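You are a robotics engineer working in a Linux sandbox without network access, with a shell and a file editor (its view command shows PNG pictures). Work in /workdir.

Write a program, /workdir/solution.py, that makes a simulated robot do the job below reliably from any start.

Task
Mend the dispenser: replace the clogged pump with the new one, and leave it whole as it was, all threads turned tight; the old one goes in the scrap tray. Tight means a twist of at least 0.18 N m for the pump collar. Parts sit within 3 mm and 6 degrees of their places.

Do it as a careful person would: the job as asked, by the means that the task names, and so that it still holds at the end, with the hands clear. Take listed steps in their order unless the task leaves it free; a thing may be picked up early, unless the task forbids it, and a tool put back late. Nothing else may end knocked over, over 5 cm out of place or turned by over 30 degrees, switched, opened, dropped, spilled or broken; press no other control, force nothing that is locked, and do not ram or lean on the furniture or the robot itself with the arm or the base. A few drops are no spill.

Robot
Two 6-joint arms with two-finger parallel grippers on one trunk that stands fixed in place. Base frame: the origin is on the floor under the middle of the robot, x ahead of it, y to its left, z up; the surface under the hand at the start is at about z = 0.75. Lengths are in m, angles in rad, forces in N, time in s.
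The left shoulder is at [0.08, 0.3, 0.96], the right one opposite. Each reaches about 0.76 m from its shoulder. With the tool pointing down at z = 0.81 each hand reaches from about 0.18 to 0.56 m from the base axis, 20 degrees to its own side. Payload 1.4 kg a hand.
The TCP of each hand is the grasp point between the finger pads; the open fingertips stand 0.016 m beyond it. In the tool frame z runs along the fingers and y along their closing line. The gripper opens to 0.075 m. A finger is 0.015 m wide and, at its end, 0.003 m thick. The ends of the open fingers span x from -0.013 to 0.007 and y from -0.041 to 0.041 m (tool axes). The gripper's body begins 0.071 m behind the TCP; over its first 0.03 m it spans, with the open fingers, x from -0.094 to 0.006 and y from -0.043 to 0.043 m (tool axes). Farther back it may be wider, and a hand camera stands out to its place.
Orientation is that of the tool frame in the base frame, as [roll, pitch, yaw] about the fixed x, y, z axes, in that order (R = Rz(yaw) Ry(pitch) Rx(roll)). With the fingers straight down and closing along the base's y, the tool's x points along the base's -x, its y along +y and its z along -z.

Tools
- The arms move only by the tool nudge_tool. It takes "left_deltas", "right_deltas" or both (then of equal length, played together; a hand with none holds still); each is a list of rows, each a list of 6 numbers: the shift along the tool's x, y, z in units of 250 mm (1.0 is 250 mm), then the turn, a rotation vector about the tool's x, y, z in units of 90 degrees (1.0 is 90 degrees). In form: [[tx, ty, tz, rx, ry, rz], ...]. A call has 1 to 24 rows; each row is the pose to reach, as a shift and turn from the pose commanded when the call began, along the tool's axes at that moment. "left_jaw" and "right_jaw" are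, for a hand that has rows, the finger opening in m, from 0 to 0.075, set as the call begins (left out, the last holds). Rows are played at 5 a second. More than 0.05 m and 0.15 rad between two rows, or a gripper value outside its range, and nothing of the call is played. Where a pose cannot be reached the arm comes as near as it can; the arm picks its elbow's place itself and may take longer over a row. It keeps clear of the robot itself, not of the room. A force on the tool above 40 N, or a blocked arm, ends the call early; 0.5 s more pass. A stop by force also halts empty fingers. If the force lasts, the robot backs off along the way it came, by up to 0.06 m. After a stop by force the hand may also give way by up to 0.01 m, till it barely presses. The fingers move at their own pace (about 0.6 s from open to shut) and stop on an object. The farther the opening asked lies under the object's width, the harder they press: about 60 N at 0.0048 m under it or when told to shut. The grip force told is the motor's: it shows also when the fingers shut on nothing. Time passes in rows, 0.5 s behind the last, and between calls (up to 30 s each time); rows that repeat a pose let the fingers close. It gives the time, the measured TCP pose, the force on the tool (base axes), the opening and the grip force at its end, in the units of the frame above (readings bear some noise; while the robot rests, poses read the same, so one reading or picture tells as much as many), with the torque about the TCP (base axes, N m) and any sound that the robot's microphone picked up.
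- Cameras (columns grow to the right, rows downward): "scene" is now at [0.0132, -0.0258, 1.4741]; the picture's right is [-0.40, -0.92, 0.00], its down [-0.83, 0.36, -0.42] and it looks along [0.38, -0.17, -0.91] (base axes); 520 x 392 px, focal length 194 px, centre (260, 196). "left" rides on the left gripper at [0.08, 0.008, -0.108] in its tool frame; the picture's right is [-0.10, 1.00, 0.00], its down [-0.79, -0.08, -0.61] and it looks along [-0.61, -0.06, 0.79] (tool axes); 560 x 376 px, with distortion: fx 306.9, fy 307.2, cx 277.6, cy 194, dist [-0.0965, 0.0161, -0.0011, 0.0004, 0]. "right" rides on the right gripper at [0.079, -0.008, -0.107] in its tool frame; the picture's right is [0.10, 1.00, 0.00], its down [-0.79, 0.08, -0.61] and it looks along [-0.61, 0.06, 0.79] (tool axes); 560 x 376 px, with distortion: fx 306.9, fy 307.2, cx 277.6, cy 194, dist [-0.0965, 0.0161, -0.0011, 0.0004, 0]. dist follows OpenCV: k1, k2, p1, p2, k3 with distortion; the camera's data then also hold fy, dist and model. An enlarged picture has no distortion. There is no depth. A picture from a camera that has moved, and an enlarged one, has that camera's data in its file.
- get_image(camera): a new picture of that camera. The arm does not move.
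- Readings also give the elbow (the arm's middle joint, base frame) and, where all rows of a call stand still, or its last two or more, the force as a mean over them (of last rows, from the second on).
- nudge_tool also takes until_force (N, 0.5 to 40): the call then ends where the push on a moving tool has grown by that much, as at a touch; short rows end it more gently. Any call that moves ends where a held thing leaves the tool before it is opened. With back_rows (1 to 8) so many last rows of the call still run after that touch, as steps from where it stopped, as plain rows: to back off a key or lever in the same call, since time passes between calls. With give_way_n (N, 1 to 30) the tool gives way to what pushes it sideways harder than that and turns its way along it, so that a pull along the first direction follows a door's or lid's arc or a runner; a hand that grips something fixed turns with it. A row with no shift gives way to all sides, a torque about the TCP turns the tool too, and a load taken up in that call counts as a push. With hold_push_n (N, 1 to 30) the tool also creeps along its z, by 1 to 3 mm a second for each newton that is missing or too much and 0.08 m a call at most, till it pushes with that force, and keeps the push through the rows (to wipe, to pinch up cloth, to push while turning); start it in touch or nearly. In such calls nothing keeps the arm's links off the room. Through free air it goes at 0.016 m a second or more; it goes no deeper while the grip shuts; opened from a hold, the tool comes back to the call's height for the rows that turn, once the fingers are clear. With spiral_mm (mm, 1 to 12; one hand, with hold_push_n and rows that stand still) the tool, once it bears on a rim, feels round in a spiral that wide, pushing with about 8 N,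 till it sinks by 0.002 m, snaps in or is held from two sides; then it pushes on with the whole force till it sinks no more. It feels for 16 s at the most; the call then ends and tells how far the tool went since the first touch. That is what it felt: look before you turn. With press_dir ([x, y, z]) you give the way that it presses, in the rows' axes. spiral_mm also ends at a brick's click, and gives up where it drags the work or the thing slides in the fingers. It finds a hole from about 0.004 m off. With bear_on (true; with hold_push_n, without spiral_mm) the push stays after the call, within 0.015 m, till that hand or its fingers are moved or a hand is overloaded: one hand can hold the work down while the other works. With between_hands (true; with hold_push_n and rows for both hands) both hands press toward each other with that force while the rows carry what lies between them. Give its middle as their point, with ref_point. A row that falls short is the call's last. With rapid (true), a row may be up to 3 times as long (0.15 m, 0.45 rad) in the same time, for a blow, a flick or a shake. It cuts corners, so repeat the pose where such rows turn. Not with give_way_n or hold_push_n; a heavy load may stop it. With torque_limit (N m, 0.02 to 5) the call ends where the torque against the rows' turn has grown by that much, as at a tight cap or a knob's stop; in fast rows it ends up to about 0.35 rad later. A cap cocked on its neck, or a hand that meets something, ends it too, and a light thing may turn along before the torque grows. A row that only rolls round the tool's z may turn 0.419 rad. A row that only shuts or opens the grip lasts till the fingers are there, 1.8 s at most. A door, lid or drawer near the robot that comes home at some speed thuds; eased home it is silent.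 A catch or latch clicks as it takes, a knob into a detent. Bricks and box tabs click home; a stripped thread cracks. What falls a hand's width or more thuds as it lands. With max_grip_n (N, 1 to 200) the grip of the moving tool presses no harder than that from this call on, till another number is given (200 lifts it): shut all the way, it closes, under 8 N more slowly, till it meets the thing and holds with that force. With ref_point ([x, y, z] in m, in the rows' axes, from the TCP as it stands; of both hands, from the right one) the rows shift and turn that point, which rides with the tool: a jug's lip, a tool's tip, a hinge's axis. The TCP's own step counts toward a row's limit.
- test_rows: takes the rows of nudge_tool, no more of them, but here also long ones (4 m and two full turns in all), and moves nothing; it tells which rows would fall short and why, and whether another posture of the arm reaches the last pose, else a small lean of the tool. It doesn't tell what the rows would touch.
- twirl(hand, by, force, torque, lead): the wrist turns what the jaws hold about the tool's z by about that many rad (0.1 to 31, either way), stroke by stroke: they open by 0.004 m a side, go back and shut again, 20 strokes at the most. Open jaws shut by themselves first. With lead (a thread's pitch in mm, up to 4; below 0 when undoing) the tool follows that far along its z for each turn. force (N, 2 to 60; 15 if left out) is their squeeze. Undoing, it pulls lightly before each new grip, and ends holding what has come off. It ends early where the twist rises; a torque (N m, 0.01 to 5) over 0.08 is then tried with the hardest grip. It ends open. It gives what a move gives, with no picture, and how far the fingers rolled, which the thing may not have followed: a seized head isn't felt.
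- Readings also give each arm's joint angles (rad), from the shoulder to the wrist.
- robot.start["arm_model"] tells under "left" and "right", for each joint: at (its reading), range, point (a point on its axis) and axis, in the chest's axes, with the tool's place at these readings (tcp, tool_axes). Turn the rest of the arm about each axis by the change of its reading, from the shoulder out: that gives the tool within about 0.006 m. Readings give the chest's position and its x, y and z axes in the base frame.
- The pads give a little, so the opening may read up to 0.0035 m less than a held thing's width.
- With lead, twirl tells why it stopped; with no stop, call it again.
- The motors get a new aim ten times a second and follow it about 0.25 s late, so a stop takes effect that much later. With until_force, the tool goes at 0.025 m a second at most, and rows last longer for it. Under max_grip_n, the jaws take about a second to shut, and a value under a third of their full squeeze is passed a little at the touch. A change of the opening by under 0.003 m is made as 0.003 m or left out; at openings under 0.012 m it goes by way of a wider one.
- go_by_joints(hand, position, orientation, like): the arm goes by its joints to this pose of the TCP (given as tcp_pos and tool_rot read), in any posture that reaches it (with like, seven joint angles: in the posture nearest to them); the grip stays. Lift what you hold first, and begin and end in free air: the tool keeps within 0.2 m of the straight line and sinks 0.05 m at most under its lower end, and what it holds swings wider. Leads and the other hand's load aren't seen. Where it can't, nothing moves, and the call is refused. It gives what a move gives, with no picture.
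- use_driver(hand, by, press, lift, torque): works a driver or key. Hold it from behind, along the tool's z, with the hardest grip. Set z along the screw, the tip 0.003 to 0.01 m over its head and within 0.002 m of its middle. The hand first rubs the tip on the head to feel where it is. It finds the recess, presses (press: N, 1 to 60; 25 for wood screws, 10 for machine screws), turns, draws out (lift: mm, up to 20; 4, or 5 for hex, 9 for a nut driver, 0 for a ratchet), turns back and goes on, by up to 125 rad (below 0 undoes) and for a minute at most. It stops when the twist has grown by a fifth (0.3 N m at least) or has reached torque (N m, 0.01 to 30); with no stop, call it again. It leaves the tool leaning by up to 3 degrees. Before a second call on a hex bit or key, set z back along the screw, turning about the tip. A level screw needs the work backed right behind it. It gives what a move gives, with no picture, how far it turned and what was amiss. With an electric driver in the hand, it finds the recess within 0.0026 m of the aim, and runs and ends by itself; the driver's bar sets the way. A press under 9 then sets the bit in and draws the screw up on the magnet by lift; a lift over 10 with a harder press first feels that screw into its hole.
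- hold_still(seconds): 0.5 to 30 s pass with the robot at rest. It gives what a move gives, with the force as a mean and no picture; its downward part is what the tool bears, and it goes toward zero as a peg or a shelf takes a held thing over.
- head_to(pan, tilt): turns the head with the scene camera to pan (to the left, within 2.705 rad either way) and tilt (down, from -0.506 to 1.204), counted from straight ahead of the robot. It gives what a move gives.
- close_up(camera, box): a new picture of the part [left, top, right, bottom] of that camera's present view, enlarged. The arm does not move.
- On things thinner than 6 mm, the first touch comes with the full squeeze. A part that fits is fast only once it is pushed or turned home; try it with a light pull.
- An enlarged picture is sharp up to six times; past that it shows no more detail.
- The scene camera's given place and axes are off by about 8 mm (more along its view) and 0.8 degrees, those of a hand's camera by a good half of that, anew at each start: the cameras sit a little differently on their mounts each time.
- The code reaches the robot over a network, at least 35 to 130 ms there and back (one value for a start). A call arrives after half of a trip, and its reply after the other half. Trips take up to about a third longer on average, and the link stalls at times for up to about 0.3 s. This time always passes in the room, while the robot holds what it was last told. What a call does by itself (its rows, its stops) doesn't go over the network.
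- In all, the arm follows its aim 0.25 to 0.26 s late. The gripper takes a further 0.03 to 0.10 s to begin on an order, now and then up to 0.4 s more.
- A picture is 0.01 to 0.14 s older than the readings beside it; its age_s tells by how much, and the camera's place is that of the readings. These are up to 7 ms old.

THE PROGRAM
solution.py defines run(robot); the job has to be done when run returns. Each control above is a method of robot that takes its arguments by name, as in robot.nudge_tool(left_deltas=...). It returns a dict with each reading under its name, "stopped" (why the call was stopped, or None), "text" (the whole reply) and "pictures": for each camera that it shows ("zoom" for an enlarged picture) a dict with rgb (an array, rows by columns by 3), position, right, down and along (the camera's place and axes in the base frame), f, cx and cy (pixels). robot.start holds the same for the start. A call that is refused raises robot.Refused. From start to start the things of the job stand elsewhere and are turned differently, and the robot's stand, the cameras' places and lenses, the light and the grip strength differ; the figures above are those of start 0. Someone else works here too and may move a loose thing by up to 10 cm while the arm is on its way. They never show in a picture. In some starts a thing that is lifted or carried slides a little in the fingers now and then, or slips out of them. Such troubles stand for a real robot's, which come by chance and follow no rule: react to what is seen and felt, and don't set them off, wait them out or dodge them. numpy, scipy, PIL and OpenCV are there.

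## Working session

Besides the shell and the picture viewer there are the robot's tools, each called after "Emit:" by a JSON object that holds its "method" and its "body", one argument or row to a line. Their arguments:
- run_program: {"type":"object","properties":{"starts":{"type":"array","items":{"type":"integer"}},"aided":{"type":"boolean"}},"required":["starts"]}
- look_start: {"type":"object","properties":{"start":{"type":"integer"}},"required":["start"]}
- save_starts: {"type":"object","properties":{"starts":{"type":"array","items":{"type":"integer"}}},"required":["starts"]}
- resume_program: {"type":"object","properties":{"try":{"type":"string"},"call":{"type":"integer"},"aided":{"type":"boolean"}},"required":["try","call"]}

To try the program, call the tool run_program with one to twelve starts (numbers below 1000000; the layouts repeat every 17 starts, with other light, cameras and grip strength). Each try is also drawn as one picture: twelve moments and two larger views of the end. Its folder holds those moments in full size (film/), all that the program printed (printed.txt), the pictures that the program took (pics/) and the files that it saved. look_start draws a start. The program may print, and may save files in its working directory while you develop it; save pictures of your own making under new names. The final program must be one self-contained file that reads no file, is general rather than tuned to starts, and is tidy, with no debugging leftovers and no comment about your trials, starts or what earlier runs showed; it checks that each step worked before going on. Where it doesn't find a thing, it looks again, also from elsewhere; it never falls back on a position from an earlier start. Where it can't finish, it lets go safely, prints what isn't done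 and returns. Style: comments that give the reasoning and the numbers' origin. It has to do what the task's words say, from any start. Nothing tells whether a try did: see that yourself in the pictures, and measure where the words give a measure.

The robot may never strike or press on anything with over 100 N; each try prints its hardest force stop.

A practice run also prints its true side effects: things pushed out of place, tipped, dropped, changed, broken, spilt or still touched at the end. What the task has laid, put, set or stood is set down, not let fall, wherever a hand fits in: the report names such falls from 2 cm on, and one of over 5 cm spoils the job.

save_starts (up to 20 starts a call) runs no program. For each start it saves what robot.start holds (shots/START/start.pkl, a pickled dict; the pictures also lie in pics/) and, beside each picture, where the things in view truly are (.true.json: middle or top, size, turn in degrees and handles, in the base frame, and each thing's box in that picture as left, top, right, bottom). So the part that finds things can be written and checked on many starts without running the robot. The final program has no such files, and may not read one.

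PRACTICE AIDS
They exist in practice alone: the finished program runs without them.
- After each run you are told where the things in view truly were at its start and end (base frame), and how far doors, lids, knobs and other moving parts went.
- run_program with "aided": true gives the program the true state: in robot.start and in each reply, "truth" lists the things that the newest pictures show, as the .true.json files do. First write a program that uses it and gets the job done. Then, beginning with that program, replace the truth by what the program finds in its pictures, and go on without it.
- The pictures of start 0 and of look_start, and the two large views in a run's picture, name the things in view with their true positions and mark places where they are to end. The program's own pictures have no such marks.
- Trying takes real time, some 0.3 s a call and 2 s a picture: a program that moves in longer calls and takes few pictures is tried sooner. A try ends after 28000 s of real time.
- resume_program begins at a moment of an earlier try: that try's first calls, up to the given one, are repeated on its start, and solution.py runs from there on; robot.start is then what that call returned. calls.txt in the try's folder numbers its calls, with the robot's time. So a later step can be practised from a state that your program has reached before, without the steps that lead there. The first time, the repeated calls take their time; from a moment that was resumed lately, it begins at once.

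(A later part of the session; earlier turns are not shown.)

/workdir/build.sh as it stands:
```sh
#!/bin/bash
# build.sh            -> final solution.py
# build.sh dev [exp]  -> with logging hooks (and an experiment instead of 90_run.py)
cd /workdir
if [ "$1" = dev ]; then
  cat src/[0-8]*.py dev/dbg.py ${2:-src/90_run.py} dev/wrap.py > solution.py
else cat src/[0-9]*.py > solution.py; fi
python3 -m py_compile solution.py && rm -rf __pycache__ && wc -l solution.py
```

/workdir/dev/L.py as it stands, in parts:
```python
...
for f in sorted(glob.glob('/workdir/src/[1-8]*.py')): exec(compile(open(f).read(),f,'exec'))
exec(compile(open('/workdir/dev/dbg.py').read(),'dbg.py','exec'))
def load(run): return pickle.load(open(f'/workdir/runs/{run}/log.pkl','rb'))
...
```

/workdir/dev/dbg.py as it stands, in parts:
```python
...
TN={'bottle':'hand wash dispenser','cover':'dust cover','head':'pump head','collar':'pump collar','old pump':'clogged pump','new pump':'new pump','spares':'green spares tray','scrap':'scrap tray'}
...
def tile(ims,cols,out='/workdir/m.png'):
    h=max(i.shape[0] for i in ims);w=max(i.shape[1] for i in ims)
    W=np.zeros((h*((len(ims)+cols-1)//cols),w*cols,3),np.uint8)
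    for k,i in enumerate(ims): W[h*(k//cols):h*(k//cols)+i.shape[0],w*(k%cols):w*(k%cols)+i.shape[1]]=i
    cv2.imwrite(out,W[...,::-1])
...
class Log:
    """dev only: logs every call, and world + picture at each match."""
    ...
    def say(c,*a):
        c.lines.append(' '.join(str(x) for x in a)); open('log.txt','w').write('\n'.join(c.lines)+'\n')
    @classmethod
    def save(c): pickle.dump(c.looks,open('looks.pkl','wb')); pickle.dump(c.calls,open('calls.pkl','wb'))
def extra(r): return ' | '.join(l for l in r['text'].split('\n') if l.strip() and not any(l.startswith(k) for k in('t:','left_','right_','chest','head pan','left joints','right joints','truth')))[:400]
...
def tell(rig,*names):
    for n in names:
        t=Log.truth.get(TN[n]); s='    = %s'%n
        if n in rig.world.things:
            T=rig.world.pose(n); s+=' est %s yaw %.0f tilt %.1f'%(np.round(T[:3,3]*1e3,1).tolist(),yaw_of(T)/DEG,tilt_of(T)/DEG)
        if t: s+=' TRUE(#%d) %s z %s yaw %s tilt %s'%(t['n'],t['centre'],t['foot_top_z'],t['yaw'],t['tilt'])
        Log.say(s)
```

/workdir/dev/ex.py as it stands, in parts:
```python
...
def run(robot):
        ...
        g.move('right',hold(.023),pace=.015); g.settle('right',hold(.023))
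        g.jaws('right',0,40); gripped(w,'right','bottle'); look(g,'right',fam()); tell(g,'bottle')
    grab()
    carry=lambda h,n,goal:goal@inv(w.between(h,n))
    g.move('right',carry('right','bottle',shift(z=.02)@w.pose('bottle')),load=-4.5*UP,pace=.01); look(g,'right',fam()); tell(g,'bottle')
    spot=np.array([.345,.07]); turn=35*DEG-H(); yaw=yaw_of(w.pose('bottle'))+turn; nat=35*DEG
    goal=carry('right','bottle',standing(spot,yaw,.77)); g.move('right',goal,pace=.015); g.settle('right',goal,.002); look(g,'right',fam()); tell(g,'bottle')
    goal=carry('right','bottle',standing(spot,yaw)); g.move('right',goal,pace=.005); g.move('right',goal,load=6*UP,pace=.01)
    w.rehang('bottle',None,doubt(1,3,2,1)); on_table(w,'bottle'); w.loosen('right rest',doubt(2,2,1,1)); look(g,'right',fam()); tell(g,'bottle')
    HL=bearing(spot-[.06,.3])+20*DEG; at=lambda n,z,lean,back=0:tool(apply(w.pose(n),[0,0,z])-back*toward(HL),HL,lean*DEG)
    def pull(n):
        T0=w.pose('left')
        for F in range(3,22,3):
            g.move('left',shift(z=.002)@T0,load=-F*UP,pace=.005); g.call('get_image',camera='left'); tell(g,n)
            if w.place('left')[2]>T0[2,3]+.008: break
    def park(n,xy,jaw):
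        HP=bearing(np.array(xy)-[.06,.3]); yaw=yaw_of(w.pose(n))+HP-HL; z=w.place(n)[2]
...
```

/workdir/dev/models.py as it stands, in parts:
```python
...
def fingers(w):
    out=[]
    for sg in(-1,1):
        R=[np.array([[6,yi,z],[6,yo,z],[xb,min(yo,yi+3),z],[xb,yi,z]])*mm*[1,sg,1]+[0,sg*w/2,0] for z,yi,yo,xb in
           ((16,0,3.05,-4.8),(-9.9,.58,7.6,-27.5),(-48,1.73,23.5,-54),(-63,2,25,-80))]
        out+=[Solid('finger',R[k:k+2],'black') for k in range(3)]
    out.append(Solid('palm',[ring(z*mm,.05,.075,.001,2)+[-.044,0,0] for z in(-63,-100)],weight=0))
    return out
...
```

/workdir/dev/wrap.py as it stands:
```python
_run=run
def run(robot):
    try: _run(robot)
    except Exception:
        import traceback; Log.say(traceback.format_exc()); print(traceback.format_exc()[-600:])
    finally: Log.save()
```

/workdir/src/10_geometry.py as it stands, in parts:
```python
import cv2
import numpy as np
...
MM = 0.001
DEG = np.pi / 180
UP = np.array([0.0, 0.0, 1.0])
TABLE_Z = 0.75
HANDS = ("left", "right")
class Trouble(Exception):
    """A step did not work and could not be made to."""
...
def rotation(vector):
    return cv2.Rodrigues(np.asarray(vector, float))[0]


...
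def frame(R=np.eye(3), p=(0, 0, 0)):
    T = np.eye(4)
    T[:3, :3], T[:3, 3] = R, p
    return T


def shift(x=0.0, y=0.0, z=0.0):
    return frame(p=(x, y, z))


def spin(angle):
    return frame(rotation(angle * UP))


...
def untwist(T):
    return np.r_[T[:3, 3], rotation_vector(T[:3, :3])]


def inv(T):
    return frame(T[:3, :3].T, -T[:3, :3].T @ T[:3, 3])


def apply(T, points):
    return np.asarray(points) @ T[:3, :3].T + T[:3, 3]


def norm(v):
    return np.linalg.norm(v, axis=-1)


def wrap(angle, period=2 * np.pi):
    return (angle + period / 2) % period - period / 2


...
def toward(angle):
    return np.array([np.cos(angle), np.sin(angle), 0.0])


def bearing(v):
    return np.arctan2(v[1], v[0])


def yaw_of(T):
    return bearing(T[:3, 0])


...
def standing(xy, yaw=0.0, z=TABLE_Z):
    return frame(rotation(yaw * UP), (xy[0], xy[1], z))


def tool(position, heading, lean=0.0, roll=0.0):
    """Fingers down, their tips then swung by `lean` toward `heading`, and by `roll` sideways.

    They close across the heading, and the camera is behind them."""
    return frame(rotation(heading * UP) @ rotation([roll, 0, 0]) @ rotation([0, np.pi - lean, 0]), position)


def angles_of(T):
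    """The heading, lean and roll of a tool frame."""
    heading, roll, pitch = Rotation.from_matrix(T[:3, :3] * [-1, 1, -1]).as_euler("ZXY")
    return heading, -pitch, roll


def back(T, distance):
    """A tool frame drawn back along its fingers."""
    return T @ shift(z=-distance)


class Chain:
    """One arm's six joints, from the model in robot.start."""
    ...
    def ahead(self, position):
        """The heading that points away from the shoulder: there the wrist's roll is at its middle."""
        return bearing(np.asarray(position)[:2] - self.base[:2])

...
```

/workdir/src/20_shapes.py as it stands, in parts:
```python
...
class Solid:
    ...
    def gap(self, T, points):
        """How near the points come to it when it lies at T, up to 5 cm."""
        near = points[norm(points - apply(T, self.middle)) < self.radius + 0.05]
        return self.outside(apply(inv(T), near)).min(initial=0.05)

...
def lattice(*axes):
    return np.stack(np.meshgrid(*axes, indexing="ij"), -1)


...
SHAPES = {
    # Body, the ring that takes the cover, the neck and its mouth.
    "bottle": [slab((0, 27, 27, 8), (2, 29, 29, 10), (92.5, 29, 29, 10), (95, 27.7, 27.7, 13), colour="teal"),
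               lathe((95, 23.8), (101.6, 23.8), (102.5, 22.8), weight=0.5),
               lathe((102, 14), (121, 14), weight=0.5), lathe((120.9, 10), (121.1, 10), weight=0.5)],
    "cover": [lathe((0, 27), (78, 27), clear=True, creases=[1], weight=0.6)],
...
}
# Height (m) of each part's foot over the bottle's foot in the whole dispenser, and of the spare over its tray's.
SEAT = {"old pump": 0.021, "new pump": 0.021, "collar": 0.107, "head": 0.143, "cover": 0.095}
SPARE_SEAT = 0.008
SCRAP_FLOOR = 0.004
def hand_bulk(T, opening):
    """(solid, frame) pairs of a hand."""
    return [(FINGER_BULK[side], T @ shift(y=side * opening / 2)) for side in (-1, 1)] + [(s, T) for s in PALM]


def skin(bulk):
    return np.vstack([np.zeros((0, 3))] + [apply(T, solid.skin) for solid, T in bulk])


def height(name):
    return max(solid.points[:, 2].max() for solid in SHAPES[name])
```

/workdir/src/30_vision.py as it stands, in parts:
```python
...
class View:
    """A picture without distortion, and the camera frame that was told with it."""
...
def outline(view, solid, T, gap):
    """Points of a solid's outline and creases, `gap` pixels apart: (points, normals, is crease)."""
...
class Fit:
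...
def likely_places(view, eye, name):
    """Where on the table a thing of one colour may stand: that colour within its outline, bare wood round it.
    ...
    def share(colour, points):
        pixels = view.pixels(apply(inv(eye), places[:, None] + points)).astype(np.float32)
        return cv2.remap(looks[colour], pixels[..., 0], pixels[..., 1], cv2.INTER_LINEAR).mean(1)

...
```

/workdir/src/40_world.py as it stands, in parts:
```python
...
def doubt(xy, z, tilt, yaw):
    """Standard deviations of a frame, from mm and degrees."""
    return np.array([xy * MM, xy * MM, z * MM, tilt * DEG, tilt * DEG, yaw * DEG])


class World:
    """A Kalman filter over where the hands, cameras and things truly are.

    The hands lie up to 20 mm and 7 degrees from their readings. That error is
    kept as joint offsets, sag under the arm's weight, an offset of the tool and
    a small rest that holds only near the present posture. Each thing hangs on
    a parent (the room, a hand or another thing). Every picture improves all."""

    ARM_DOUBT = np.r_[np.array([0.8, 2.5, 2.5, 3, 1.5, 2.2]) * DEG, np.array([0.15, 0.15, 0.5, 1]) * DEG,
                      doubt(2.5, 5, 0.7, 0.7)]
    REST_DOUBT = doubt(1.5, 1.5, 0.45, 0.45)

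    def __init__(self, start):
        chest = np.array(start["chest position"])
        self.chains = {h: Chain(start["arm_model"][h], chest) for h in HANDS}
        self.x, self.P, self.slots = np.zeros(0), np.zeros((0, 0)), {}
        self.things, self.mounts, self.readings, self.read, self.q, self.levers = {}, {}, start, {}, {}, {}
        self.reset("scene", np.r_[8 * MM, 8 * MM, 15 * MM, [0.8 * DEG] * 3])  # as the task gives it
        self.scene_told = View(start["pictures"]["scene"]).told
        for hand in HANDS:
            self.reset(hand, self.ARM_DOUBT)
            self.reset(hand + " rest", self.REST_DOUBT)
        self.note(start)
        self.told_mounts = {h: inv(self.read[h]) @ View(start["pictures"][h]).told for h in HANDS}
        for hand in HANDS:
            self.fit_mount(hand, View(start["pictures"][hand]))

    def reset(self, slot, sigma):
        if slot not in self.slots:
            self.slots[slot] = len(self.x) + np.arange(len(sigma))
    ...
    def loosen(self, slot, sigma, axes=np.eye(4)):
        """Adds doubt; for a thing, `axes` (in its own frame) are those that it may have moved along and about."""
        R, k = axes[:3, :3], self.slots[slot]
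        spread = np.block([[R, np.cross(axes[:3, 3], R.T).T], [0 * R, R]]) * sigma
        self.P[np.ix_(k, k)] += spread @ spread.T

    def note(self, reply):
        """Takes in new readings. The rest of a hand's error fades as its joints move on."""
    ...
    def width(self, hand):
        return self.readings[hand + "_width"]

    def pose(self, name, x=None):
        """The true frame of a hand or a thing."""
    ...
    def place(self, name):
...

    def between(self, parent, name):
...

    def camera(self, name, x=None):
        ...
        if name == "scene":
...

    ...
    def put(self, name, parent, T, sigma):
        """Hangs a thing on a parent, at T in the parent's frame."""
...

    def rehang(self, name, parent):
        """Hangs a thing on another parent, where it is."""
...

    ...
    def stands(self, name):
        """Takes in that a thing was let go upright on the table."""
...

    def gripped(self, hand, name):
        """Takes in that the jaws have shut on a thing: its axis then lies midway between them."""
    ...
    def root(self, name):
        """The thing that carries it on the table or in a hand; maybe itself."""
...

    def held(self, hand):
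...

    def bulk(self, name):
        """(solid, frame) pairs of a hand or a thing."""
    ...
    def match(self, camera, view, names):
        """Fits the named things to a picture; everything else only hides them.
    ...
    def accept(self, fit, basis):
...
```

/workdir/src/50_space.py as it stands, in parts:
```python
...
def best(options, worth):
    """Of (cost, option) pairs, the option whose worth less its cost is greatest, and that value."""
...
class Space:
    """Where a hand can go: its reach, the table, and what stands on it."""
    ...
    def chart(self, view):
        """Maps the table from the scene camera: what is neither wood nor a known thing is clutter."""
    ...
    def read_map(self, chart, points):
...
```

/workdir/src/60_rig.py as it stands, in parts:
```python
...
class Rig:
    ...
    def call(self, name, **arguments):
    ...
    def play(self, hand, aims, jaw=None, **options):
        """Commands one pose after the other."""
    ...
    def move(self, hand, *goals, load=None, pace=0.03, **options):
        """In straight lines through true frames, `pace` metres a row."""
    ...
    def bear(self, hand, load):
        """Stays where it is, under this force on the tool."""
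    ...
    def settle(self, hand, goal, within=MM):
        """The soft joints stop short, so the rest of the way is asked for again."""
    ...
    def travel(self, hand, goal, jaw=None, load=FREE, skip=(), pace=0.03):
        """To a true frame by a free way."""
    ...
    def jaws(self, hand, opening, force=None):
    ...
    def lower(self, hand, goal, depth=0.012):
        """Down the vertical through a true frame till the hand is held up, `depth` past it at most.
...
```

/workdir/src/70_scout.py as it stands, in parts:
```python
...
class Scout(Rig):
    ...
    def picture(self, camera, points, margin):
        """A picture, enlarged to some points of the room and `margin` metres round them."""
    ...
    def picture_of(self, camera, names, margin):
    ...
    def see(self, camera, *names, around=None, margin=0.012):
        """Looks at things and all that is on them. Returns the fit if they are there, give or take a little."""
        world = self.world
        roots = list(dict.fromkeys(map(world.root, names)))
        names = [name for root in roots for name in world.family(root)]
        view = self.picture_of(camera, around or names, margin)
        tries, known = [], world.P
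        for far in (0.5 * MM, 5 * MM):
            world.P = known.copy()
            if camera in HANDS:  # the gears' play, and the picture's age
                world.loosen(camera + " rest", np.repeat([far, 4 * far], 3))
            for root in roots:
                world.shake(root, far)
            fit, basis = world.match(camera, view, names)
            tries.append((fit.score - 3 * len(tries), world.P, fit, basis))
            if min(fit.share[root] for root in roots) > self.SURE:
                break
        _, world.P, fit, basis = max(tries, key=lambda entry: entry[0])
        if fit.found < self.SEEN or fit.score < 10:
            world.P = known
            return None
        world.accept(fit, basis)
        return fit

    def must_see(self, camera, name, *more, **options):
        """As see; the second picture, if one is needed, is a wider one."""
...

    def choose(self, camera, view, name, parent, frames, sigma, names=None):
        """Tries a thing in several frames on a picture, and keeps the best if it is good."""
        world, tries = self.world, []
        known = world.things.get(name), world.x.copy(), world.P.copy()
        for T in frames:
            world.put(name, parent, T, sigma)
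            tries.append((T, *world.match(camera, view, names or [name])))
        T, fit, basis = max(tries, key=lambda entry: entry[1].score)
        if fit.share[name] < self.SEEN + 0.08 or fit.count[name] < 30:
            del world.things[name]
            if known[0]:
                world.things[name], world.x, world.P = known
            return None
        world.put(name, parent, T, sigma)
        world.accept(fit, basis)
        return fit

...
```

View /workdir/m.png

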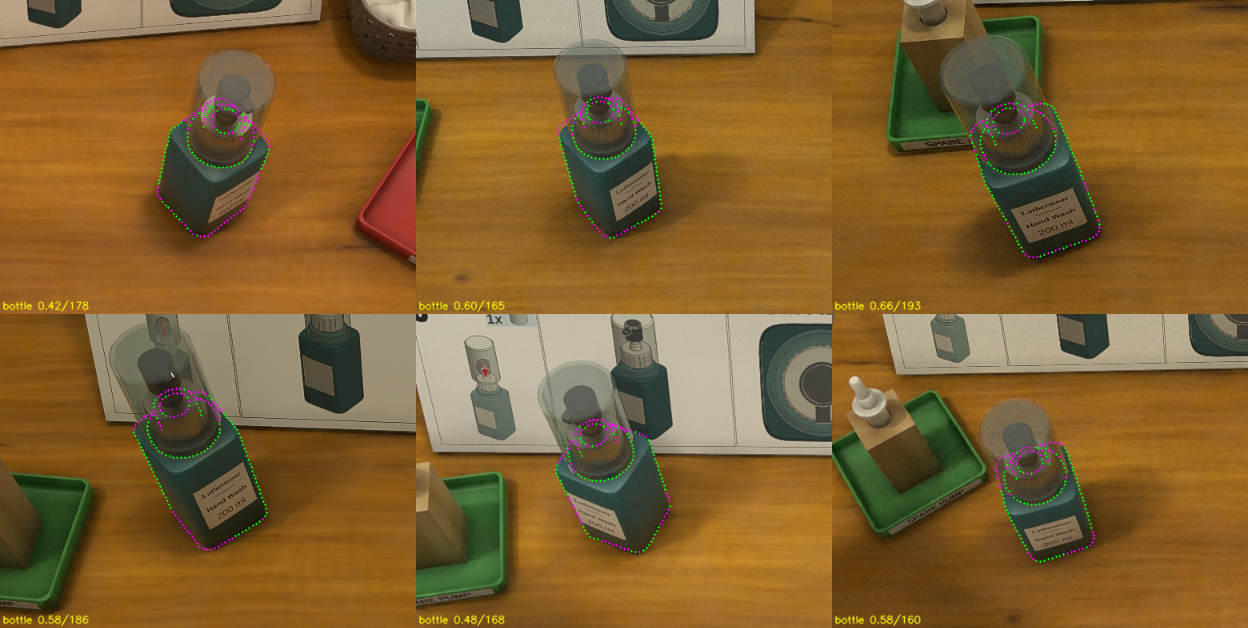

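```bash
cd /workdir; python3 - <<'E'
p='src/70_scout.py'; s=open(p).read()
i=s.index('    def choose(')
s=s[:i]+'''    def choose(self, camera, view, name, parent, frames, sigma):
        """Tries a thing in several frames on a picture, and keeps the best if it is good."""
        world, tries = self.world, []
        known = dict(world.things), world.x.copy(), world.P.copy()
        for T in frames:
            world.put(name, parent, T, sigma)
            tries.append((T, *world.match(camera, view, world.family(world.root(name)))))
        T, fit, basis = max(tries, key=lambda entry: entry[1].score)
        if fit.share[name] < self.SEEN or fit.count[name] < 20:
            world.things, world.x, world.P = known
            return None
        world.put(name, parent, T, sigma)
        world.accept(fit, basis)
        return fit

    def table_picture(self):
        """The part of the table that the hands reach, and a little more."""
        return self.picture("scene", lattice([0.17, 0.7], [-0.62, 0.56], [TABLE_Z]).reshape(-1, 3), 0)

    def locate(self, name, overview):
        """Finds a thing that stands on the table anew, by its colour and then by its outline."""
        for T in likely_places(overview, self.world.camera("scene"), name):
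            view = self.picture("scene", skin([(solid, T) for solid in SHAPES[name]]), 0.04)
            # A fit finds its way from 8 degrees off. Of a square's four like turns, the last known one is kept.
            T = T @ spin(np.pi / 2 * round((yaw_of(self.world.pose(name)) - yaw_of(T)) / (np.pi / 2)) * (name == "bottle"))
            frames = [T @ spin(turn * DEG) for turn in range(-45, 45, 15)]
            if self.choose("scene", view, name, None, frames, doubt(10, 0.3, 0.1, 8)):
                return True
        return False
'''
s=s.replace("for far in (0.5 * MM, 5 * MM):","for far in (0.5 * MM, 4 * MM, 15 * MM):")
s=s.replace('''world.loosen(camera + " rest", np.repeat([far, 4 * far], 3))''','''world.loosen(camera + " rest", min(far, 3 * MM) * np.repeat([1, 4], 3))''')
open(p,'w').write(s)

p='src/40_world.py'; s=open(p).read()
s=s.replace('''        self.note(start)
        self.told_mounts''','''        self.note(start)
        for name in ("scrap", "spares", "bottle"):  # out of sight under the floor till they are found
            self.put(name, None, shift(z=-1), doubt(0, 0, 0, 0))
        for name in ("old pump", "collar", "head", "cover"):
            self.put(name, "bottle", shift(z=SEAT[name]), self.SEATED)
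        self.put("new pump", "spares", shift(z=SPARE_SEAT), doubt(1, 0.5, 1, 1))
        self.told_mounts''')
s=s.replace('''    REST_DOUBT = doubt(1.5, 1.5, 0.45, 0.45)
''','''    REST_DOUBT = doubt(1.5, 1.5, 0.45, 0.45)
    SEATED = doubt(0.1, 0.1, 0.1, 0.5)
''')
open(p,'w').write(s)
E
cat > src/80_handler.py <<'E'


# ----------------------------------------------------------------- handler

# The jaws' opening on the way in and out, what they read on the thing (m), and their squeeze (N).
Grip = namedtuple("Grip", "opening width force")
GRIPS = {"bottle": Grip(0.075, 0.056, 40), "cover": Grip(0.066, 0.052, 15), "head": Grip(0.04, 0.021, 25),
         "collar": Grip(0.048, 0.037, 30), "old pump": Grip(0.024, 0.007, 15), "new pump": Grip(0.024, 0.007, 15)}
BOTTLE_WEIGHT = 4.5  # N; the parts weigh next to nothing


def grip_frame(name, T, heading, lean):
    """The tool frame for taking a thing that stands at T. The fingertips reach 16 mm past the TCP."""
    if name == "bottle":  # high enough for the camera to clear the table, short enough to clear the cover
        up, short = 76, 12 + 0.6 * (78 - lean / DEG)
    elif "pump" in name:  # by the stem, with the fingers' lowest corner 3 mm over the boss
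        up, short = 118 + 16 * np.cos(lean) + 6 * np.sin(lean), 6.4 * np.sin(lean)
    else:  # the small parts as low as leaves 4 mm under the fingertips
        up, short = 72 if name == "cover" else 20, 0
    return tool(apply(T, up * MM * UP) - short * MM * toward(heading), heading, lean)


def ways_to_take(name, T):
    """(cost, heading, lean) of the grips on a thing that stands at T."""
    round_about = [(0, heading * DEG) for heading in range(0, 360, 15)]
    if name == "bottle":  # by its flat sides
        headings, leans = [(0, yaw_of(T) + k * np.pi / 2) for k in range(4)], (78, 68, 58)
    elif name == "head":  # with the nozzle between the fingers
        headings = [(abs(off) * 0.2 * MM, yaw_of(T) + (end + off) * DEG) for end in (-90, 90) for off in range(-30, 31, 10)]
        leans = 12, 22
    else:
        # At 12 degrees an upright push runs through the wrist, so the soft joints don't tilt the hand.
        # The collar is taken square for the wrist to roll it, the old pump from the side to be laid down.
        headings = round_about
        leans = {"cover": (12, 22), "collar": (0, 8), "old pump": (70, 62), "new pump": (20, 30, 40, 50)}[name]
    return [(cost + k * 3 * MM, heading, lean * DEG) for cost, heading in headings for k, lean in enumerate(leans)]


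class Handler(Scout):
    """Takes things, carries them and sets them down."""

    def rest(self, hand):
        """To the side and up, where the hand hides nothing of the table from the scene camera."""
        side = 1 if hand == "left" else -1
        self.travel(hand, tool([0.26, 0.42 * side, 1.0], 30 * DEG * side, 25 * DEG))

    def awkward(self, hand, T):
        """A small cost for headings that take the wrist from its middle."""
        return 2 * MM * abs(wrap(angles_of(T)[0] - self.world.chains[hand].ahead(T[:3, 3])))

    def grip_room(self, hand, name, goal, lift=0.02):
        """The room for going in to a grip, and for lifting from there."""
        frames = [goal, back(goal, 0.035), shift(z=lift) @ goal]
        return self.space.room(hand, frames, GRIPS[name].opening, self.world.family(self.world.root(name)))

    def choose_grip(self, hands, name, ends=(), lift=0.02):
        """The roomiest (hand, tool frame, end) for a thing; the grip must also serve with the thing at one of `ends`."""
        T, options = self.world.pose(name), []
        for hand in hands:
            for cost, heading, lean in ways_to_take(name, T):
                goal = grip_frame(name, T, heading, lean)
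                options += [(cost + self.awkward(hand, goal) + self.awkward(hand, end @ inv(T) @ goal), (hand, goal, end))
                            for end in ends or [T]]

        def worth(option):
            hand, goal, end = option
            room = self.grip_room(hand, name, goal, lift)
            return min(room, self.grip_room(hand, name, end @ inv(T) @ goal)) if ends and room > 0 else room

        choice, _ = best(options, worth)
        if worth(choice) < 0:
            raise Trouble(f"there is no room to take the {name}")
        return choice

    def stance(self, hand, goal, opening, distance):
        """A frame about so far before a grip, from which the camera sees the thing."""
        heading, lean, _ = angles_of(goal)
        options = [(abs(more) * 0.15 * MM + 0.02 * (1 - part),
                    back(tool(goal[:3, 3], heading, lean + more * DEG), part * distance))
                   for more in (0, -12, 12, -24, 24, -36) for part in (1, 0.75)]
        return best(options, lambda T: self.space.room(hand, [T], opening))[0]

    def take(self, hand, name, goal):
        """Shuts the jaws on a thing, going in by stages and looking at each."""
        world, grip = self.world, GRIPS[name]
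        on_it = inv(world.pose(name)) @ goal
        goal = lambda: world.pose(name) @ on_it
        family = world.family(world.root(name))
        if norm(world.place(hand) - goal()[:3, 3]) > 0.075:
            self.travel(hand, self.stance(hand, goal(), grip.opening, 0.1), jaw=grip.opening)
            self.must_see(hand, name, margin=0.035)
        self.travel(hand, self.stance(hand, goal(), grip.opening, 0.045), jaw=grip.opening, pace=0.015)
        self.must_see(hand, name)
        self.move(hand, back(goal(), 0.03), pace=0.01)
        self.see(hand, name, around=[name])
        self.settle(hand, back(goal(), 0.028), 1.5 * MM)
        if self.space.room(hand, [goal()], grip.opening, family) < -3 * MM:
            raise Trouble(f"there is no room at the {name}")
        self.move(hand, goal(), pace=0.008)
        self.see(hand, name, around=[name])
        self.settle(hand, goal())
        self.shut(hand, name)

    def shut(self, hand, name, force=None):
        grip = GRIPS[name]
        if abs(self.jaws(hand, 0, force or grip.force) - grip.width) > 2.5 * MM:
            raise Trouble(f"the jaws read {self.world.width(hand) / MM:.0f} mm on the {name}")

    def weight(self, hand):
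        return -BOTTLE_WEIGHT * UP * (self.world.held(hand) == "bottle")

    def feel(self, hand):
        """Checks by the opening that the hand still has what it took."""
        name = self.world.held(hand)
        if name and self.world.width(hand) < GRIPS[name].width - 3.5 * MM:
            self.world.rehang(name, None)
            self.astray.add(name)
            raise Trouble(f"the {name} slipped out of the {hand} hand")

    def inspect(self, hand):
        """Checks that the hand still has what it took, and sees how that lies in the fingers."""
        self.feel(hand)
        self.must_see(hand, self.world.held(hand))

    def holding(self, hand, T):
        """The tool frame that brings what the hand holds to T."""
        return T @ inv(self.world.between(hand, self.world.held(hand)))

    def facing(self, hand, T, heading):
        """T turned about the upright so that, with the held thing there, the hand has this heading."""
        turn = heading - angles_of(self.holding(hand, T))[0]
        return frame(rotation(turn * UP) @ T[:3, :3], T[:3, 3])

    def lift(self, hand, T):
        """Draws the held thing straight to T, out of whatever it sat in or on."""
        self.move(hand, self.holding(hand, T), load=self.weight(hand), pace=0.01)
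        self.inspect(hand)

    def bring(self, hand, T, pace=0.03):
        """Carries the held thing to T."""
        self.travel(hand, self.holding(hand, T), load=self.weight(hand), pace=pace)
        self.inspect(hand)
        self.settle(hand, self.holding(hand, T), 2 * MM)

    def open(self, hand, name):
        """Unwinds the soft joints first, or the hand would spring as it lets go."""
        self.bear(hand, FREE)
        self.jaws(hand, GRIPS[name].opening)
        self.world.loosen(hand + " rest", doubt(1, 1, 0.4, 0.4))

    def back_off(self, hand):
        self.move(hand, back(self.world.pose(hand), 0.04), load=FREE, pace=0.01)

    def set_down(self, hand, T):
        """Stands the held thing on the table at T."""
        name = self.world.held(hand)
        self.bring(hand, shift(z=0.015) @ T, pace=0.015 if name == "bottle" else 0.03)
        if abs(self.lower(hand, self.holding(hand, T))) > 0.008:
            raise Trouble(f"the {name} does not rest on the table")
        self.feel(hand)
        self.open(hand, name)
        self.world.stands(name)
        self.see(hand, name)
        self.back_off(hand)
        self.must_see(hand, name)
E
sed -i 's/^import cv2$/from collections import namedtuple\n\nimport cv2/' src/10_geometry.py
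```

```text
(no output)
```

```bash
cd /workdir; cat > src/85_mender.py <<'E'


# ------------------------------------------------------------------ mender

class Mender(Handler):
    """The job. The right hand steadies the bottle from the side, the left one works from above.

    What is still to do follows from where each part is, so after any trouble
    the robot can stand back, look at the table anew and go on."""

    PITCH = 0.003  # m that the collar rises in a turn
    # Heights (m) of a part's foot over the bottle's at which it is lined up:
    # just clear of what it goes over or into, and just above the narrowest place.
    GATES = {"new pump": (0.133, 0.075), "collar": (0.168, 0.131), "head": (0.165,), "cover": (0.175, 0.112)}

    def __init__(self, robot):
        super().__init__(robot)
        self.seats = {name: shift(z=z) for name, z in SEAT.items()}
        self.home, self.steadied, self.tight, self.astray = None, False, False, set()

    def on_bottle(self, name):
        return self.world.parent(name) == "bottle"

    def rise(self):
        """Straight up, as nothing is known yet of what stands round the hands."""
        for hand in HANDS:
            self.move(hand, tool(self.world.place(hand) + 0.085 * UP, 0, 12 * DEG), load=FREE)

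    def survey(self):
        for hand in HANDS:
            self.rest(hand)
        self.call("head_to", pan=0, tilt=1.1)
        overview = self.table_picture()
        for name in ("scrap", "spares", "bottle"):
            if not self.locate(name, overview):
                raise Trouble(f"the {name} is not to be seen")
        self.space.chart(overview)

    def proceed(self):
        if not self.on_bottle("new pump"):
            for name in ("cover", "head", "collar"):
                if self.on_bottle(name):
                    self.take_off(name)
                if self.world.held("left") == name:
                    self.park(name)
            if self.world.parent("old pump") != "scrap":
                self.scrap_old_pump()
        for name in ("new pump", "collar", "head", "cover"):
            if not self.on_bottle(name):
                self.put_on(name)
            if name == "collar" and not self.tight:
                self.screw_on()
        self.rest("left")
        self.release()
        if norm(untwist(inv(self.home) @ self.world.pose("bottle")) * np.repeat([1, 0.05], 3)) > 0.01:
            self.carry_bottle([self.home])
        for hand in HANDS:
            self.rest(hand)

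    # The bottle

    def holder(self, T, heading):
        """The steadying grip: the fingertips end short of the bottle's middle, out of the left hand's way."""
        return shift(*-0.011 * toward(heading)) @ grip_frame("bottle", T, heading, 78 * DEG)

    def work_spot(self):
        """Where the bottle should stand for both hands to work on it, and the holder's heading there."""
        world, space = self.world, self.space
        now, family = world.pose("bottle"), world.family("bottle")
        # Both arms are at their ease a little left of the middle, with the holder pointing away from its shoulder.
        cost = lambda xy, heading: 0.06 * norm(np.subtract(xy, (0.35, 0.07))) + 0.015 * abs(wrap(heading - 35 * DEG))
        options = [(cost(xy, heading), standing(xy, heading)) for heading in np.arange(20, 55, 7.5) * DEG
                   for xy in lattice(np.arange(0.33, 0.44, 0.01), np.arange(-0.02, 0.2, 0.015)).reshape(-1, 2)]
        options += [(cost(now[:2, 3], yaw_of(T)) - 0.006, T) for T in (now @ spin(k * np.pi / 2) for k in range(4))]
        obstacles = space.obstacles([*family, *HANDS])

        def worth(T):
            room = min(space.read_map(space.to_edge, T[:3, 3]) - 0.045,
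                       space.gap(apply(T, SHAPES["bottle"][0].skin), obstacles))
            ahead = world.chains["left"].ahead(T[:3, 3])
            needs = [("left", tool(apply(T, [0, 0, z]), ahead + 30 * DEG, lean * DEG)) for z, lean in ((0.19, 0), (0.27, 25))]
            for hand, pose in needs + [("right", self.holder(T, yaw_of(T)))]:
                if room > 0:
                    room = min(room, space.room(hand, [pose], 0.075, [*family, *HANDS]))
            return room

        spot, _ = best(options, worth)
        if worth(spot) < 0:
            raise Trouble("there is no place where both hands can work on the bottle")
        return spot

    def take_bottle(self, hand, goal):
        self.take(hand, "bottle", goal)
        if self.home is None:
            self.home = self.world.pose("bottle")
        self.world.gripped(hand, "bottle")

    def carry_bottle(self, ends):
        """Takes the bottle to one of some places, with whichever hand can."""
        hand, goal, end = self.choose_grip(HANDS, "bottle", ends)
        self.take_bottle(hand, goal)
        self.lift(hand, shift(z=0.02) @ self.world.pose("bottle"))
        self.set_down(hand, end)
        if hand == "left":
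            self.rest(hand)

    def steady(self):
        """The right hand holds the bottle at the work spot."""
        if self.steadied:
            return
        world, spot = self.world, self.work_spot()
        if norm(spot[:3, 3] - world.place("bottle")) > MM or abs(wrap(yaw_of(spot) - yaw_of(world.pose("bottle")), np.pi / 2)) > DEG:
            self.carry_bottle([spot @ spin(k * np.pi / 2) for k in range(4)])
        T = world.pose("bottle")
        self.take_bottle("right", self.holder(T, yaw_of(spot) + wrap(yaw_of(T) - yaw_of(spot), np.pi / 2)))
        self.steadied = True
        self.bear("right", 6 * UP)  # with its own weight, that keeps it down when parts are pulled off
        world.stands("bottle")
        world.loosen("right rest", doubt(2, 2, 1, 1))
        self.must_see("right", "bottle")

    def release(self):
        if self.steadied:
            self.steadied = False
            self.open("right", "bottle")
            self.back_off("right")

    # Taking apart

    def pull(self, most):
        """Pulls the left hand up, ever harder up to `most` newtons. Tells whether it came away."""
        start = self.world.pose("left")
        for force in range(3, most + 1, 3):
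            self.move("left", shift(z=2 * MM) @ start, load=-force * UP, pace=0.008)
            if self.world.place("left")[2] > start[2, 3] + 0.007:
                return True
        self.bear("left", FREE)
        return False

    def find_nozzle(self):
        """The nozzle points to one of the bottle's four sides."""
        world = self.world
        self.travel("left", self.stance("left", self.choose_grip(["left"], "head")[1], GRIPS["head"].opening, 0.07))
        self.must_see("left", "bottle", margin=0.03)
        frames = [self.seats["head"] @ spin(k * np.pi / 2) for k in range(4)]
        if not self.choose("left", self.picture_of("left", ["head"], 0.03), "head", "bottle", frames, doubt(0.3, 0.3, 0.3, 3)):
            raise Trouble("the head is not to be seen")
        self.seats["head"] = world.things["head"][1]

    def take_off(self, name):
        world = self.world
        self.steady()
        if name == "collar":
            self.unscrew()
        else:
            if name == "head":
                self.find_nozzle()
            self.take("left", name, self.choose_grip(["left"], name)[1])
            world.gripped("left", name)
            if not self.pull(21):
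                world.rehang(name, "bottle")
                raise Trouble(f"the {name} does not come off")
        self.lift("left", self.over_bottle(self.GATES[name][0]))

    def over_bottle(self, z, heading=None):
        """The frame for what the left hand holds, on the bottle's axis, with the hand at this or its present heading."""
        heading = angles_of(self.world.pose("left"))[0] if heading is None else heading
        return self.facing("left", self.world.pose("bottle") @ shift(z=z), heading)

    def park(self, name):
        """Stands a part on the table, near by and out of the right hand's way."""
        world, space = self.world, self.space
        bottle, left = world.place("bottle"), world.chains["left"]
        radius = SHAPES[name][0].points[:, 0].max()
        places = lattice(np.arange(0.22, 0.52, 0.015), np.arange(bottle[1] + 0.06, 0.5, 0.015)).reshape(-1, 2)
        places = places[space.read_map(space.to_edge, places) > radius + 0.02]
        # The cover is tall, so it goes farther off and leaves the near room to the others.
        liked = bottle[:2] + ([0, 0.27] if name == "cover" else [0, 0.14])
        options = [(0.05 * norm(xy - liked) + 2 * MM * abs(off), (xy, left.ahead(xy) + off))
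                   for xy in places for off in np.arange(-80, 81, 20) * DEG]
        obstacles, load = space.obstacles(["left", name]), SHAPES[name][0].skin
        frame_of = lambda option: self.facing("left", standing(option[0]), option[1])

        def worth(option):
            room = space.gap(load + [*option[0], TABLE_Z], obstacles) - 0.015
            if room < 0:
                return room
            goal = self.holding("left", frame_of(option))
            return min(room, space.room("left", [goal, shift(z=0.06) @ goal], GRIPS[name].opening))

        option, _ = best(options, worth)
        if worth(option) < 0:
            raise Trouble(f"there is no room to put the {name} down")
        self.set_down("left", frame_of(option))

    def scrap_old_pump(self):
        world = self.world
        if world.held("right") != "old pump":
            self.rest("left")
            self.release()
            self.take("right", "old pump", self.choose_grip(["right"], "old pump", lift=0.115)[1])
            world.gripped("right", "old pump")
            self.lift("right", shift(z=0.115) @ world.pose("old pump"))  # its tube reaches 100 mm into the bottle

        def lying(end, along, z=0.0):
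            """The pump in the tray, on its flange and the end of its tube, the hand on top."""
            pump = world.pose("scrap") @ spin(end) @ shift(along, 0, SCRAP_FLOOR + z + 0.009)
            pump = pump @ frame(rotation([0, 83.6 * DEG, 0])) @ shift(z=-0.068)
            fingers = inv(world.pose("old pump"))[:3, :3] @ world.pose("right")[:3, 2]
            return pump @ spin(-bearing(fingers))

        options = [(abs(along) * 0.2 + self.awkward("right", self.holding("right", lying(end, along))), (end, along))
                   for end in (0, np.pi) for along in (-0.012, 0, 0.012)]
        place, _ = best(options, lambda place: self.space.room(
            "right", [self.holding("right", lying(*place, z)) for z in (0.01, 0.08)], GRIPS["old pump"].opening, ["scrap"]))
        self.bring("right", lying(*place, 0.09))
        self.must_see("right", "scrap", margin=0.03)
        self.bring("right", lying(*place, 0.025))
        self.see("right", "scrap")
        if abs(self.lower("right", self.holding("right", lying(*place)))) > 0.01:
            raise Trouble("the old pump does not rest in the scrap tray")
        self.feel("right")
        self.open("right", "old pump")
        world.rehang("old pump", "scrap")
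        world.loosen("old pump", doubt(4, 2, 4, 1))
        self.move("right", shift(z=0.07) @ world.pose("right"), load=FREE, pace=0.01)
        self.see("right", "old pump")

    # The collar's thread

    def at_collar(self, heading):
        return grip_frame("collar", self.world.pose("collar"), heading, 0)

    def stroke(self):
        """The headings between which the left hand can turn the collar without meeting the right one."""
        ahead = self.world.chains["left"].ahead(self.world.place("collar"))
        headings = ahead + np.arange(-120, 121, 5) * DEG
        rooms = np.array([self.space.room("left", [self.at_collar(heading)], GRIPS["collar"].opening,
                                          self.world.family("bottle")) for heading in headings])
        runs = np.cumsum(rooms < min(4 * MM, rooms.max() / 2))
        free = headings[runs == runs[rooms.argmax()]][1:]
        if len(free) < 6:
            raise Trouble("there is no room to turn the collar")
        return free[0], free[-1]

    def regrip(self, heading, force=None):
        self.open("left", "collar")
        self.move("left", self.at_collar(heading), load=FREE)
        self.see("left", "collar", around=["collar"], margin=0.03)
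        self.settle("left", self.at_collar(heading), 1.5 * MM)
        self.shut("left", "collar", force)

    def wind(self, angle):
        """Takes in that the collar was turned by this much, to the left."""
        parent, T = self.world.things["collar"]
        self.world.things["collar"] = parent, shift(z=self.PITCH * angle / (2 * np.pi)) @ T
        self.world.loosen("collar", doubt(0, 0.3, 0, 0))

    def unscrew(self):
        first, last = self.stroke()
        self.take("left", "collar", self.at_collar(first))
        for _ in range(int(5 * 2 * np.pi / (last - first))):  # the thread has about three turns
            self.wind(last - first)
            self.move("left", self.at_collar(last))
            grip = self.world.between("left", "collar")
            if self.pull(6):
                self.world.put("collar", "left", grip, doubt(1.5, 2, 2, 1))
                self.world.gripped("left", "collar")
                return
            self.regrip(first)
        raise Trouble("the collar does not come off")
E
cat > src/87_fit.py <<'E'

    # Putting together

    def fetch(self, name):
        world = self.world
        lift = 0.09 if name == "new pump" else 0.03  # the spare stands 78 mm deep in its block
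        ends = [world.pose("bottle") @ self.seats[name]] * (name == "head")
        self.take("left", name, self.choose_grip(["left"], name, ends, lift)[1])
        world.gripped("left", name)
        self.lift("left", shift(z=lift) @ world.pose(name))

    def line_up(self, name):
        """Brings the held part down the bottle's axis to its last gate. Returns its frame by height."""
        world = self.world
        family = world.family("bottle")
        if name == "head":
            at = lambda z: world.pose("bottle") @ shift(z=z - SEAT[name]) @ self.seats[name]
        else:
            ahead = world.chains["left"].ahead(world.place("bottle"))
            options = [(2 * MM * abs(off), ahead + off) for off in np.arange(-90, 91, 10) * DEG]
            heading, _ = best(options, lambda heading: self.space.room("left", [
                self.holding("left", self.over_bottle(z, heading)) for z in (SEAT[name], self.GATES[name][0])
            ], GRIPS[name].opening, family))
            at = lambda z: self.over_bottle(z, heading)
        self.bring("left", at(self.GATES[name][0] + 0.008))
        for z in self.GATES[name]:
            self.move("left", self.holding("left", at(z + 0.004)), pace=0.008)
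            for _ in range(2):
                for camera in ("right", "left"):
                    self.see(camera, name, "bottle")
                self.settle("left", self.holding("left", at(z)), 0.6 * MM)
        return at

    def put_on(self, name):
        world = self.world
        self.steady()
        if world.held("left") != name:
            self.fetch(name)
        at = self.line_up(name)
        above = self.lower("left", self.holding("left", at(SEAT[name])))
        Log.say('LOWER', name, above)
        self.see("right", name, "bottle"); tell(self, name, "bottle")
        if name in ("head", "cover"):
            for force in range(4, 30, 4):
                self.bear("left", force * UP)
                Log.say('PUSH', force, untwist(inv(self.seats[name]) @ world.between("bottle", name)) * 1e3)
                self.see("right", name, "bottle"); tell(self, name)
                if world.between("bottle", name)[2, 3] < SEAT[name] + 1.5 * MM and force > 10:
                    break
        world.rehang(name, "bottle")
        if name != "collar":
            self.open("left", name)
            world.loosen(name, doubt(1, 2, 2, 1))
            self.back_off("left")
            for camera in HANDS:
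                self.see(camera, name)
            Log.say('SEATED', untwist(inv(self.seats[name]) @ world.between("bottle", name)) * 1e3); tell(self, name, "bottle")

    def screw_on(self):
        world = self.world
        first, last = self.stroke()
        Log.say('STROKE', first / DEG, last / DEG)
        heading = angles_of(world.pose("left"))[0]
        lag = lambda: untwist(inv(world.read["left"]) @ self.aim["left"])[5] / DEG
        for k in range(16):
            self.bear("left", 3 * UP)
            while heading > first + DEG:
                step = min(15 * DEG, heading - first); heading -= step
                self.wind(-step)
                p = self.aim["left"][:3, 3]; r = world.read["left"]
                self.play("left", [frame(p=r[:3, 3]) @ frame(rotation(r[:3, 2] * step * i / 2)) @ frame(p=-r[:3, 3]) @ self.aim["left"] for i in (1, 2)])
                Log.say('   h %.0f lag %.2f' % (heading / DEG, lag()))
                if lag() > 2.5:
                    break
            self.see("right", "collar", around=["collar"], margin=0.02); tell(self, "collar")
            if lag() > 2.5:
                break
            heading = last
            self.regrip(last, 15)
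        self.tight = True
        self.open("left", "collar")
        self.back_off("left")
E
cat > src/90_run.py <<'E'


def run(robot):
    mender = Mender(robot)
    mender.rise()
    mender.survey()
    mender.proceed()
E
python3 - <<'E'
p='/workdir/dev/dbg.py'; s=open(p).read()
s+='''
def state_of(m):
    w={k:v for k,v in m.world.__dict__.items() if k not in('chains','readings')}
    w['chains']={h:c.__dict__ for h,c in m.world.chains.items()}
    w['readings']={a:b for a,b in m.world.readings.items() if a not in('pictures','truth','arm_model','text')}
    own={k:v for k,v in m.__dict__.items() if k not in('robot','world','space','lenses')}
    return dict(world=w,own=own,maps=(m.space.to_edge.astype(np.float16),m.space.to_clutter.astype(np.float16)),lenses={c:(v.f,v.centre,v.size) for c,v in m.lenses.items()},n=Log.n)
def restore(robot,S):
    m=Mender.__new__(Mender); m.robot=robot; m.__dict__.update(S['own']); w=m.world=World.__new__(World); w.__dict__.update(S['world']); w.chains={}
    for h,d in S['world']['chains'].items(): w.chains[h]=Chain.__new__(Chain); w.chains[h].__dict__.update(d)
    m.space=Space(w); m.space.to_edge,m.space.to_clutter=[a.astype(float) for a in S['maps']]; m.lenses={}
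    for c,(f,ce,si) in S['lenses'].items(): v=m.lenses[c]=View.__new__(View); v.f,v.centre,v.size=f,ce,si
    Log.base=S['n']+S.get('base',0)
    return m
Log.states={}; Log.base=0; Log.depth=0
def _step(name):
    f=getattr(Mender,name)
    def g(self,*a,**k):
        if name=='steady' and self.steadied or name=='release' and not self.steadied: return f(self,*a,**k)
        label=name+' '+' '.join(x for x in a if isinstance(x,str))
        Log.say('>>',label,'@%d'%Log.n,'t%.0f'%self.world.readings.get('t',0)); Log.states.setdefault(Log.n,pickle.dumps(dict(state_of(self),base=Log.base)))
        r=f(self,*a,**k)
        if name in('survey',): tell(self,'bottle','spares','scrap')
        if name in('carry_bottle','steady'): tell(self,'bottle')
        if name in('park','put_on','take_off'): tell(self,a[0])
        return r
    setattr(Mender,name,g)
if 'Mender' in globals():
    for _n in('survey','carry_bottle','steady','take_off','park','scrap_old_pump','put_on','screw_on','release','fetch','line_up','recover','set_down','unscrew'):
        if hasattr(Mender,_n): _step(_n)
'''
s=s.replace("def save(c): pickle.dump(c.looks","def save(c): pickle.dump(c.states,open('states.pkl','wb')); pickle.dump(c.looks")
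open(p,'w').write(s)
E
cat > dev/resume.py <<'E'
# resume.py RUN N [body.py]: dev build that goes on from the state saved at call N of RUN
import sys,pickle,glob,base64,zlib,subprocess
d=sorted(glob.glob(f'/workdir/runs/{sys.argv[1]}*'))[0]; S=pickle.load(open(d+'/states.pkl','rb'))[int(sys.argv[2])]
body=open(sys.argv[3]).read() if len(sys.argv)>3 else 'def go(m): m.work() if hasattr(m,"work") else m.proceed()\n'
open('/workdir/dev/_resume.py','w').write(f"\nimport base64,zlib\nSTATE=pickle.loads(zlib.decompress(base64.b64decode({base64.b64encode(zlib.compress(S))!r})))\n{body}\ndef run(robot): go(restore(robot,STATE))\n")
subprocess.run(['/workdir/build.sh','dev','dev/_resume.py']); s=pickle.loads(S); print(d.split('/')[-1],'call',s['n']+s['base'])
E
cat > dev/d2.py <<'E'
from L import *
class Fake:
    def __init__(s,P): s.start=P['start']; s.P=P
class Sc(Mender):
    def picture(s,camera,points,margin):
        P=s.robot.P; c=points.mean(0)
        if norm(points.max(0)-points.min(0))>.6: return View(P['table'])
        k=min(('bottle','spares','scrap'),key=lambda n:norm(np.array(P['T'][TN[n]]['centre'])-c))
        return View(P[k]) if norm(np.array(P['T'][TN[k]]['centre'])-c)<.06 else View(P['table'])
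def survey(P):
    P['T']={t['name']:t for t in P['start']['truth']+P['truth']}
    s=Sc(Fake(P)); w=s.world; w.note(P['readings']); v=View(P['table']); w.scene_told=v.told
    for n in('scrap','spares','bottle'):
        t=time.time(); ok=s.locate(n,v); tr=P['T'][TN[n]]
        if __name__=='__main__': print(n,ok,ok and np.r_[(w.place(n)[:2]-tr['centre'][:2])*1e3,wrap(yaw_of(w.pose(n))-tr['yaw']*DEG,np.pi/2)/DEG].round(0),'%.1fs'%(time.time()-t),end=' | ')
    s.space.chart(v); return s
def mapim(s,extra=[]):
    sp=s.space; im=np.zeros(sp.to_edge.shape+(3,),np.uint8); im[sp.to_edge>0]=(150,110,40); im[sp.to_clutter<0]=(255,0,0)
    im=cv2.resize(im,None,fx=2,fy=2,interpolation=cv2.INTER_NEAREST)
    for solid,T in sp.ROBOT+[p for n in s.world.things for p in s.world.bulk(n)]+extra:
        q=(apply(T,solid.points)[:,1::-1]-[-.7,0])/.0025; cv2.polylines(im,[cv2.convexHull(q.astype(np.int32))],True,(255,255,255),1)
    return np.ascontiguousarray(im[280::-1,500:60:-1])
if __name__=='__main__':
    ims=[]
    for f in sorted(glob.glob('../runs/015*/scan.pkl')):
        s=survey(pickle.load(open(f,'rb'))); print()
        ex=[]
        try:
            t=time.time(); spot=s.work_spot(); ex=[(SHAPES['bottle'][0],spot)]+hand_bulk(s.holder(spot,yaw_of(spot)),.075); print('  spot',spot[:2,3]*1e3,yaw_of(spot)/DEG,'%.1fs'%(time.time()-t))
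            t=time.time(); h,g,e=s.choose_grip(HANDS,'bottle',[spot@spin(k*np.pi/2) for k in range(4)]); print('  ',h,np.array(angles_of(g))/DEG,s.grip_room(h,'bottle',g)*1e3,'%.1fs'%(time.time()-t)); ex+=hand_bulk(g,.075)
        except Trouble as e: print('  ',e)
        ims.append(mapim(s,ex))
    tile(ims,3)
E
cd dev; python3 d2.py
```

```text
Traceback (most recent call last):
  File "/workdir/dev/d2.py", line 1, in <module>
    from L import *
  File "/workdir/dev/L.py", line 2, in <module>
    for f in sorted(glob.glob('/workdir/src/[1-8]*.py')): exec(compile(open(f).read(),f,'exec'))
                                                               ~~~~~~~^^^^^^^^^^^^^^^^^^^^^^^^^
  File "/workdir/src/87_fit.py", line 4
    def fetch(self, name):
IndentationError: unexpected indent
```

```bash
cd /workdir; cat src/87_fit.py >> src/85_mender.py; rm src/87_fit.py; cd dev; python3 d2.py
```

```text
scrap True [ 4. -2.  1.] 1.2s | spares True [-3. -2.  1.] 1.2s | bottle False False 4.5s | 
  spot [330. 100.] 35.0 2.2s
   there is no room to take the bottle
scrap True [ 4. 10.  0.] 1.0s | spares True [-20.   5.   1.] 1.1s | bottle True [-16.   9.  -2.] 1.9s | 
  spot [380. 175.] 35.0 1.6s
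   right [38.5 78.   0. ] 25.0 0.0s
scrap True [ 2. -6.  0.] 1.2s | spares True [-17.  17.   0.] 1.2s | bottle True [-15.  15.   1.] 2.4s | 
  spot [350. 115.] 35.0 0.6s
   right [24.12 78.    0.  ] 25.0 0.1s
scrap True [13.  7.  0.] 1.3s | spares True [-11.   3.   1.] 1.2s | bottle True [-7.  6. -3.] 2.0s | 
  spot [350. 115.] 35.0 0.5s
   right [38.95 78.    0.  ] 25.0 0.1s
scrap True [-5.  6.  0.] 1.2s | spares True [-24.   3.   1.] 1.2s | bottle True [-20.   1.   8.] 2.0s | 
  spot [350. 115.] 35.0 0.6s
   right [74.04 78.    0.  ] 20.0 0.2s
scrap True [-2.  5.  1.] 1.0s | spares True [-18.   8.   1.] 1.1s | bottle True [-16.   8.   3.] 2.0s | 
  spot [350. 115.] 35.0 0.6s
   right [109.16  78.     0.  ] 25.0 0.1s
```

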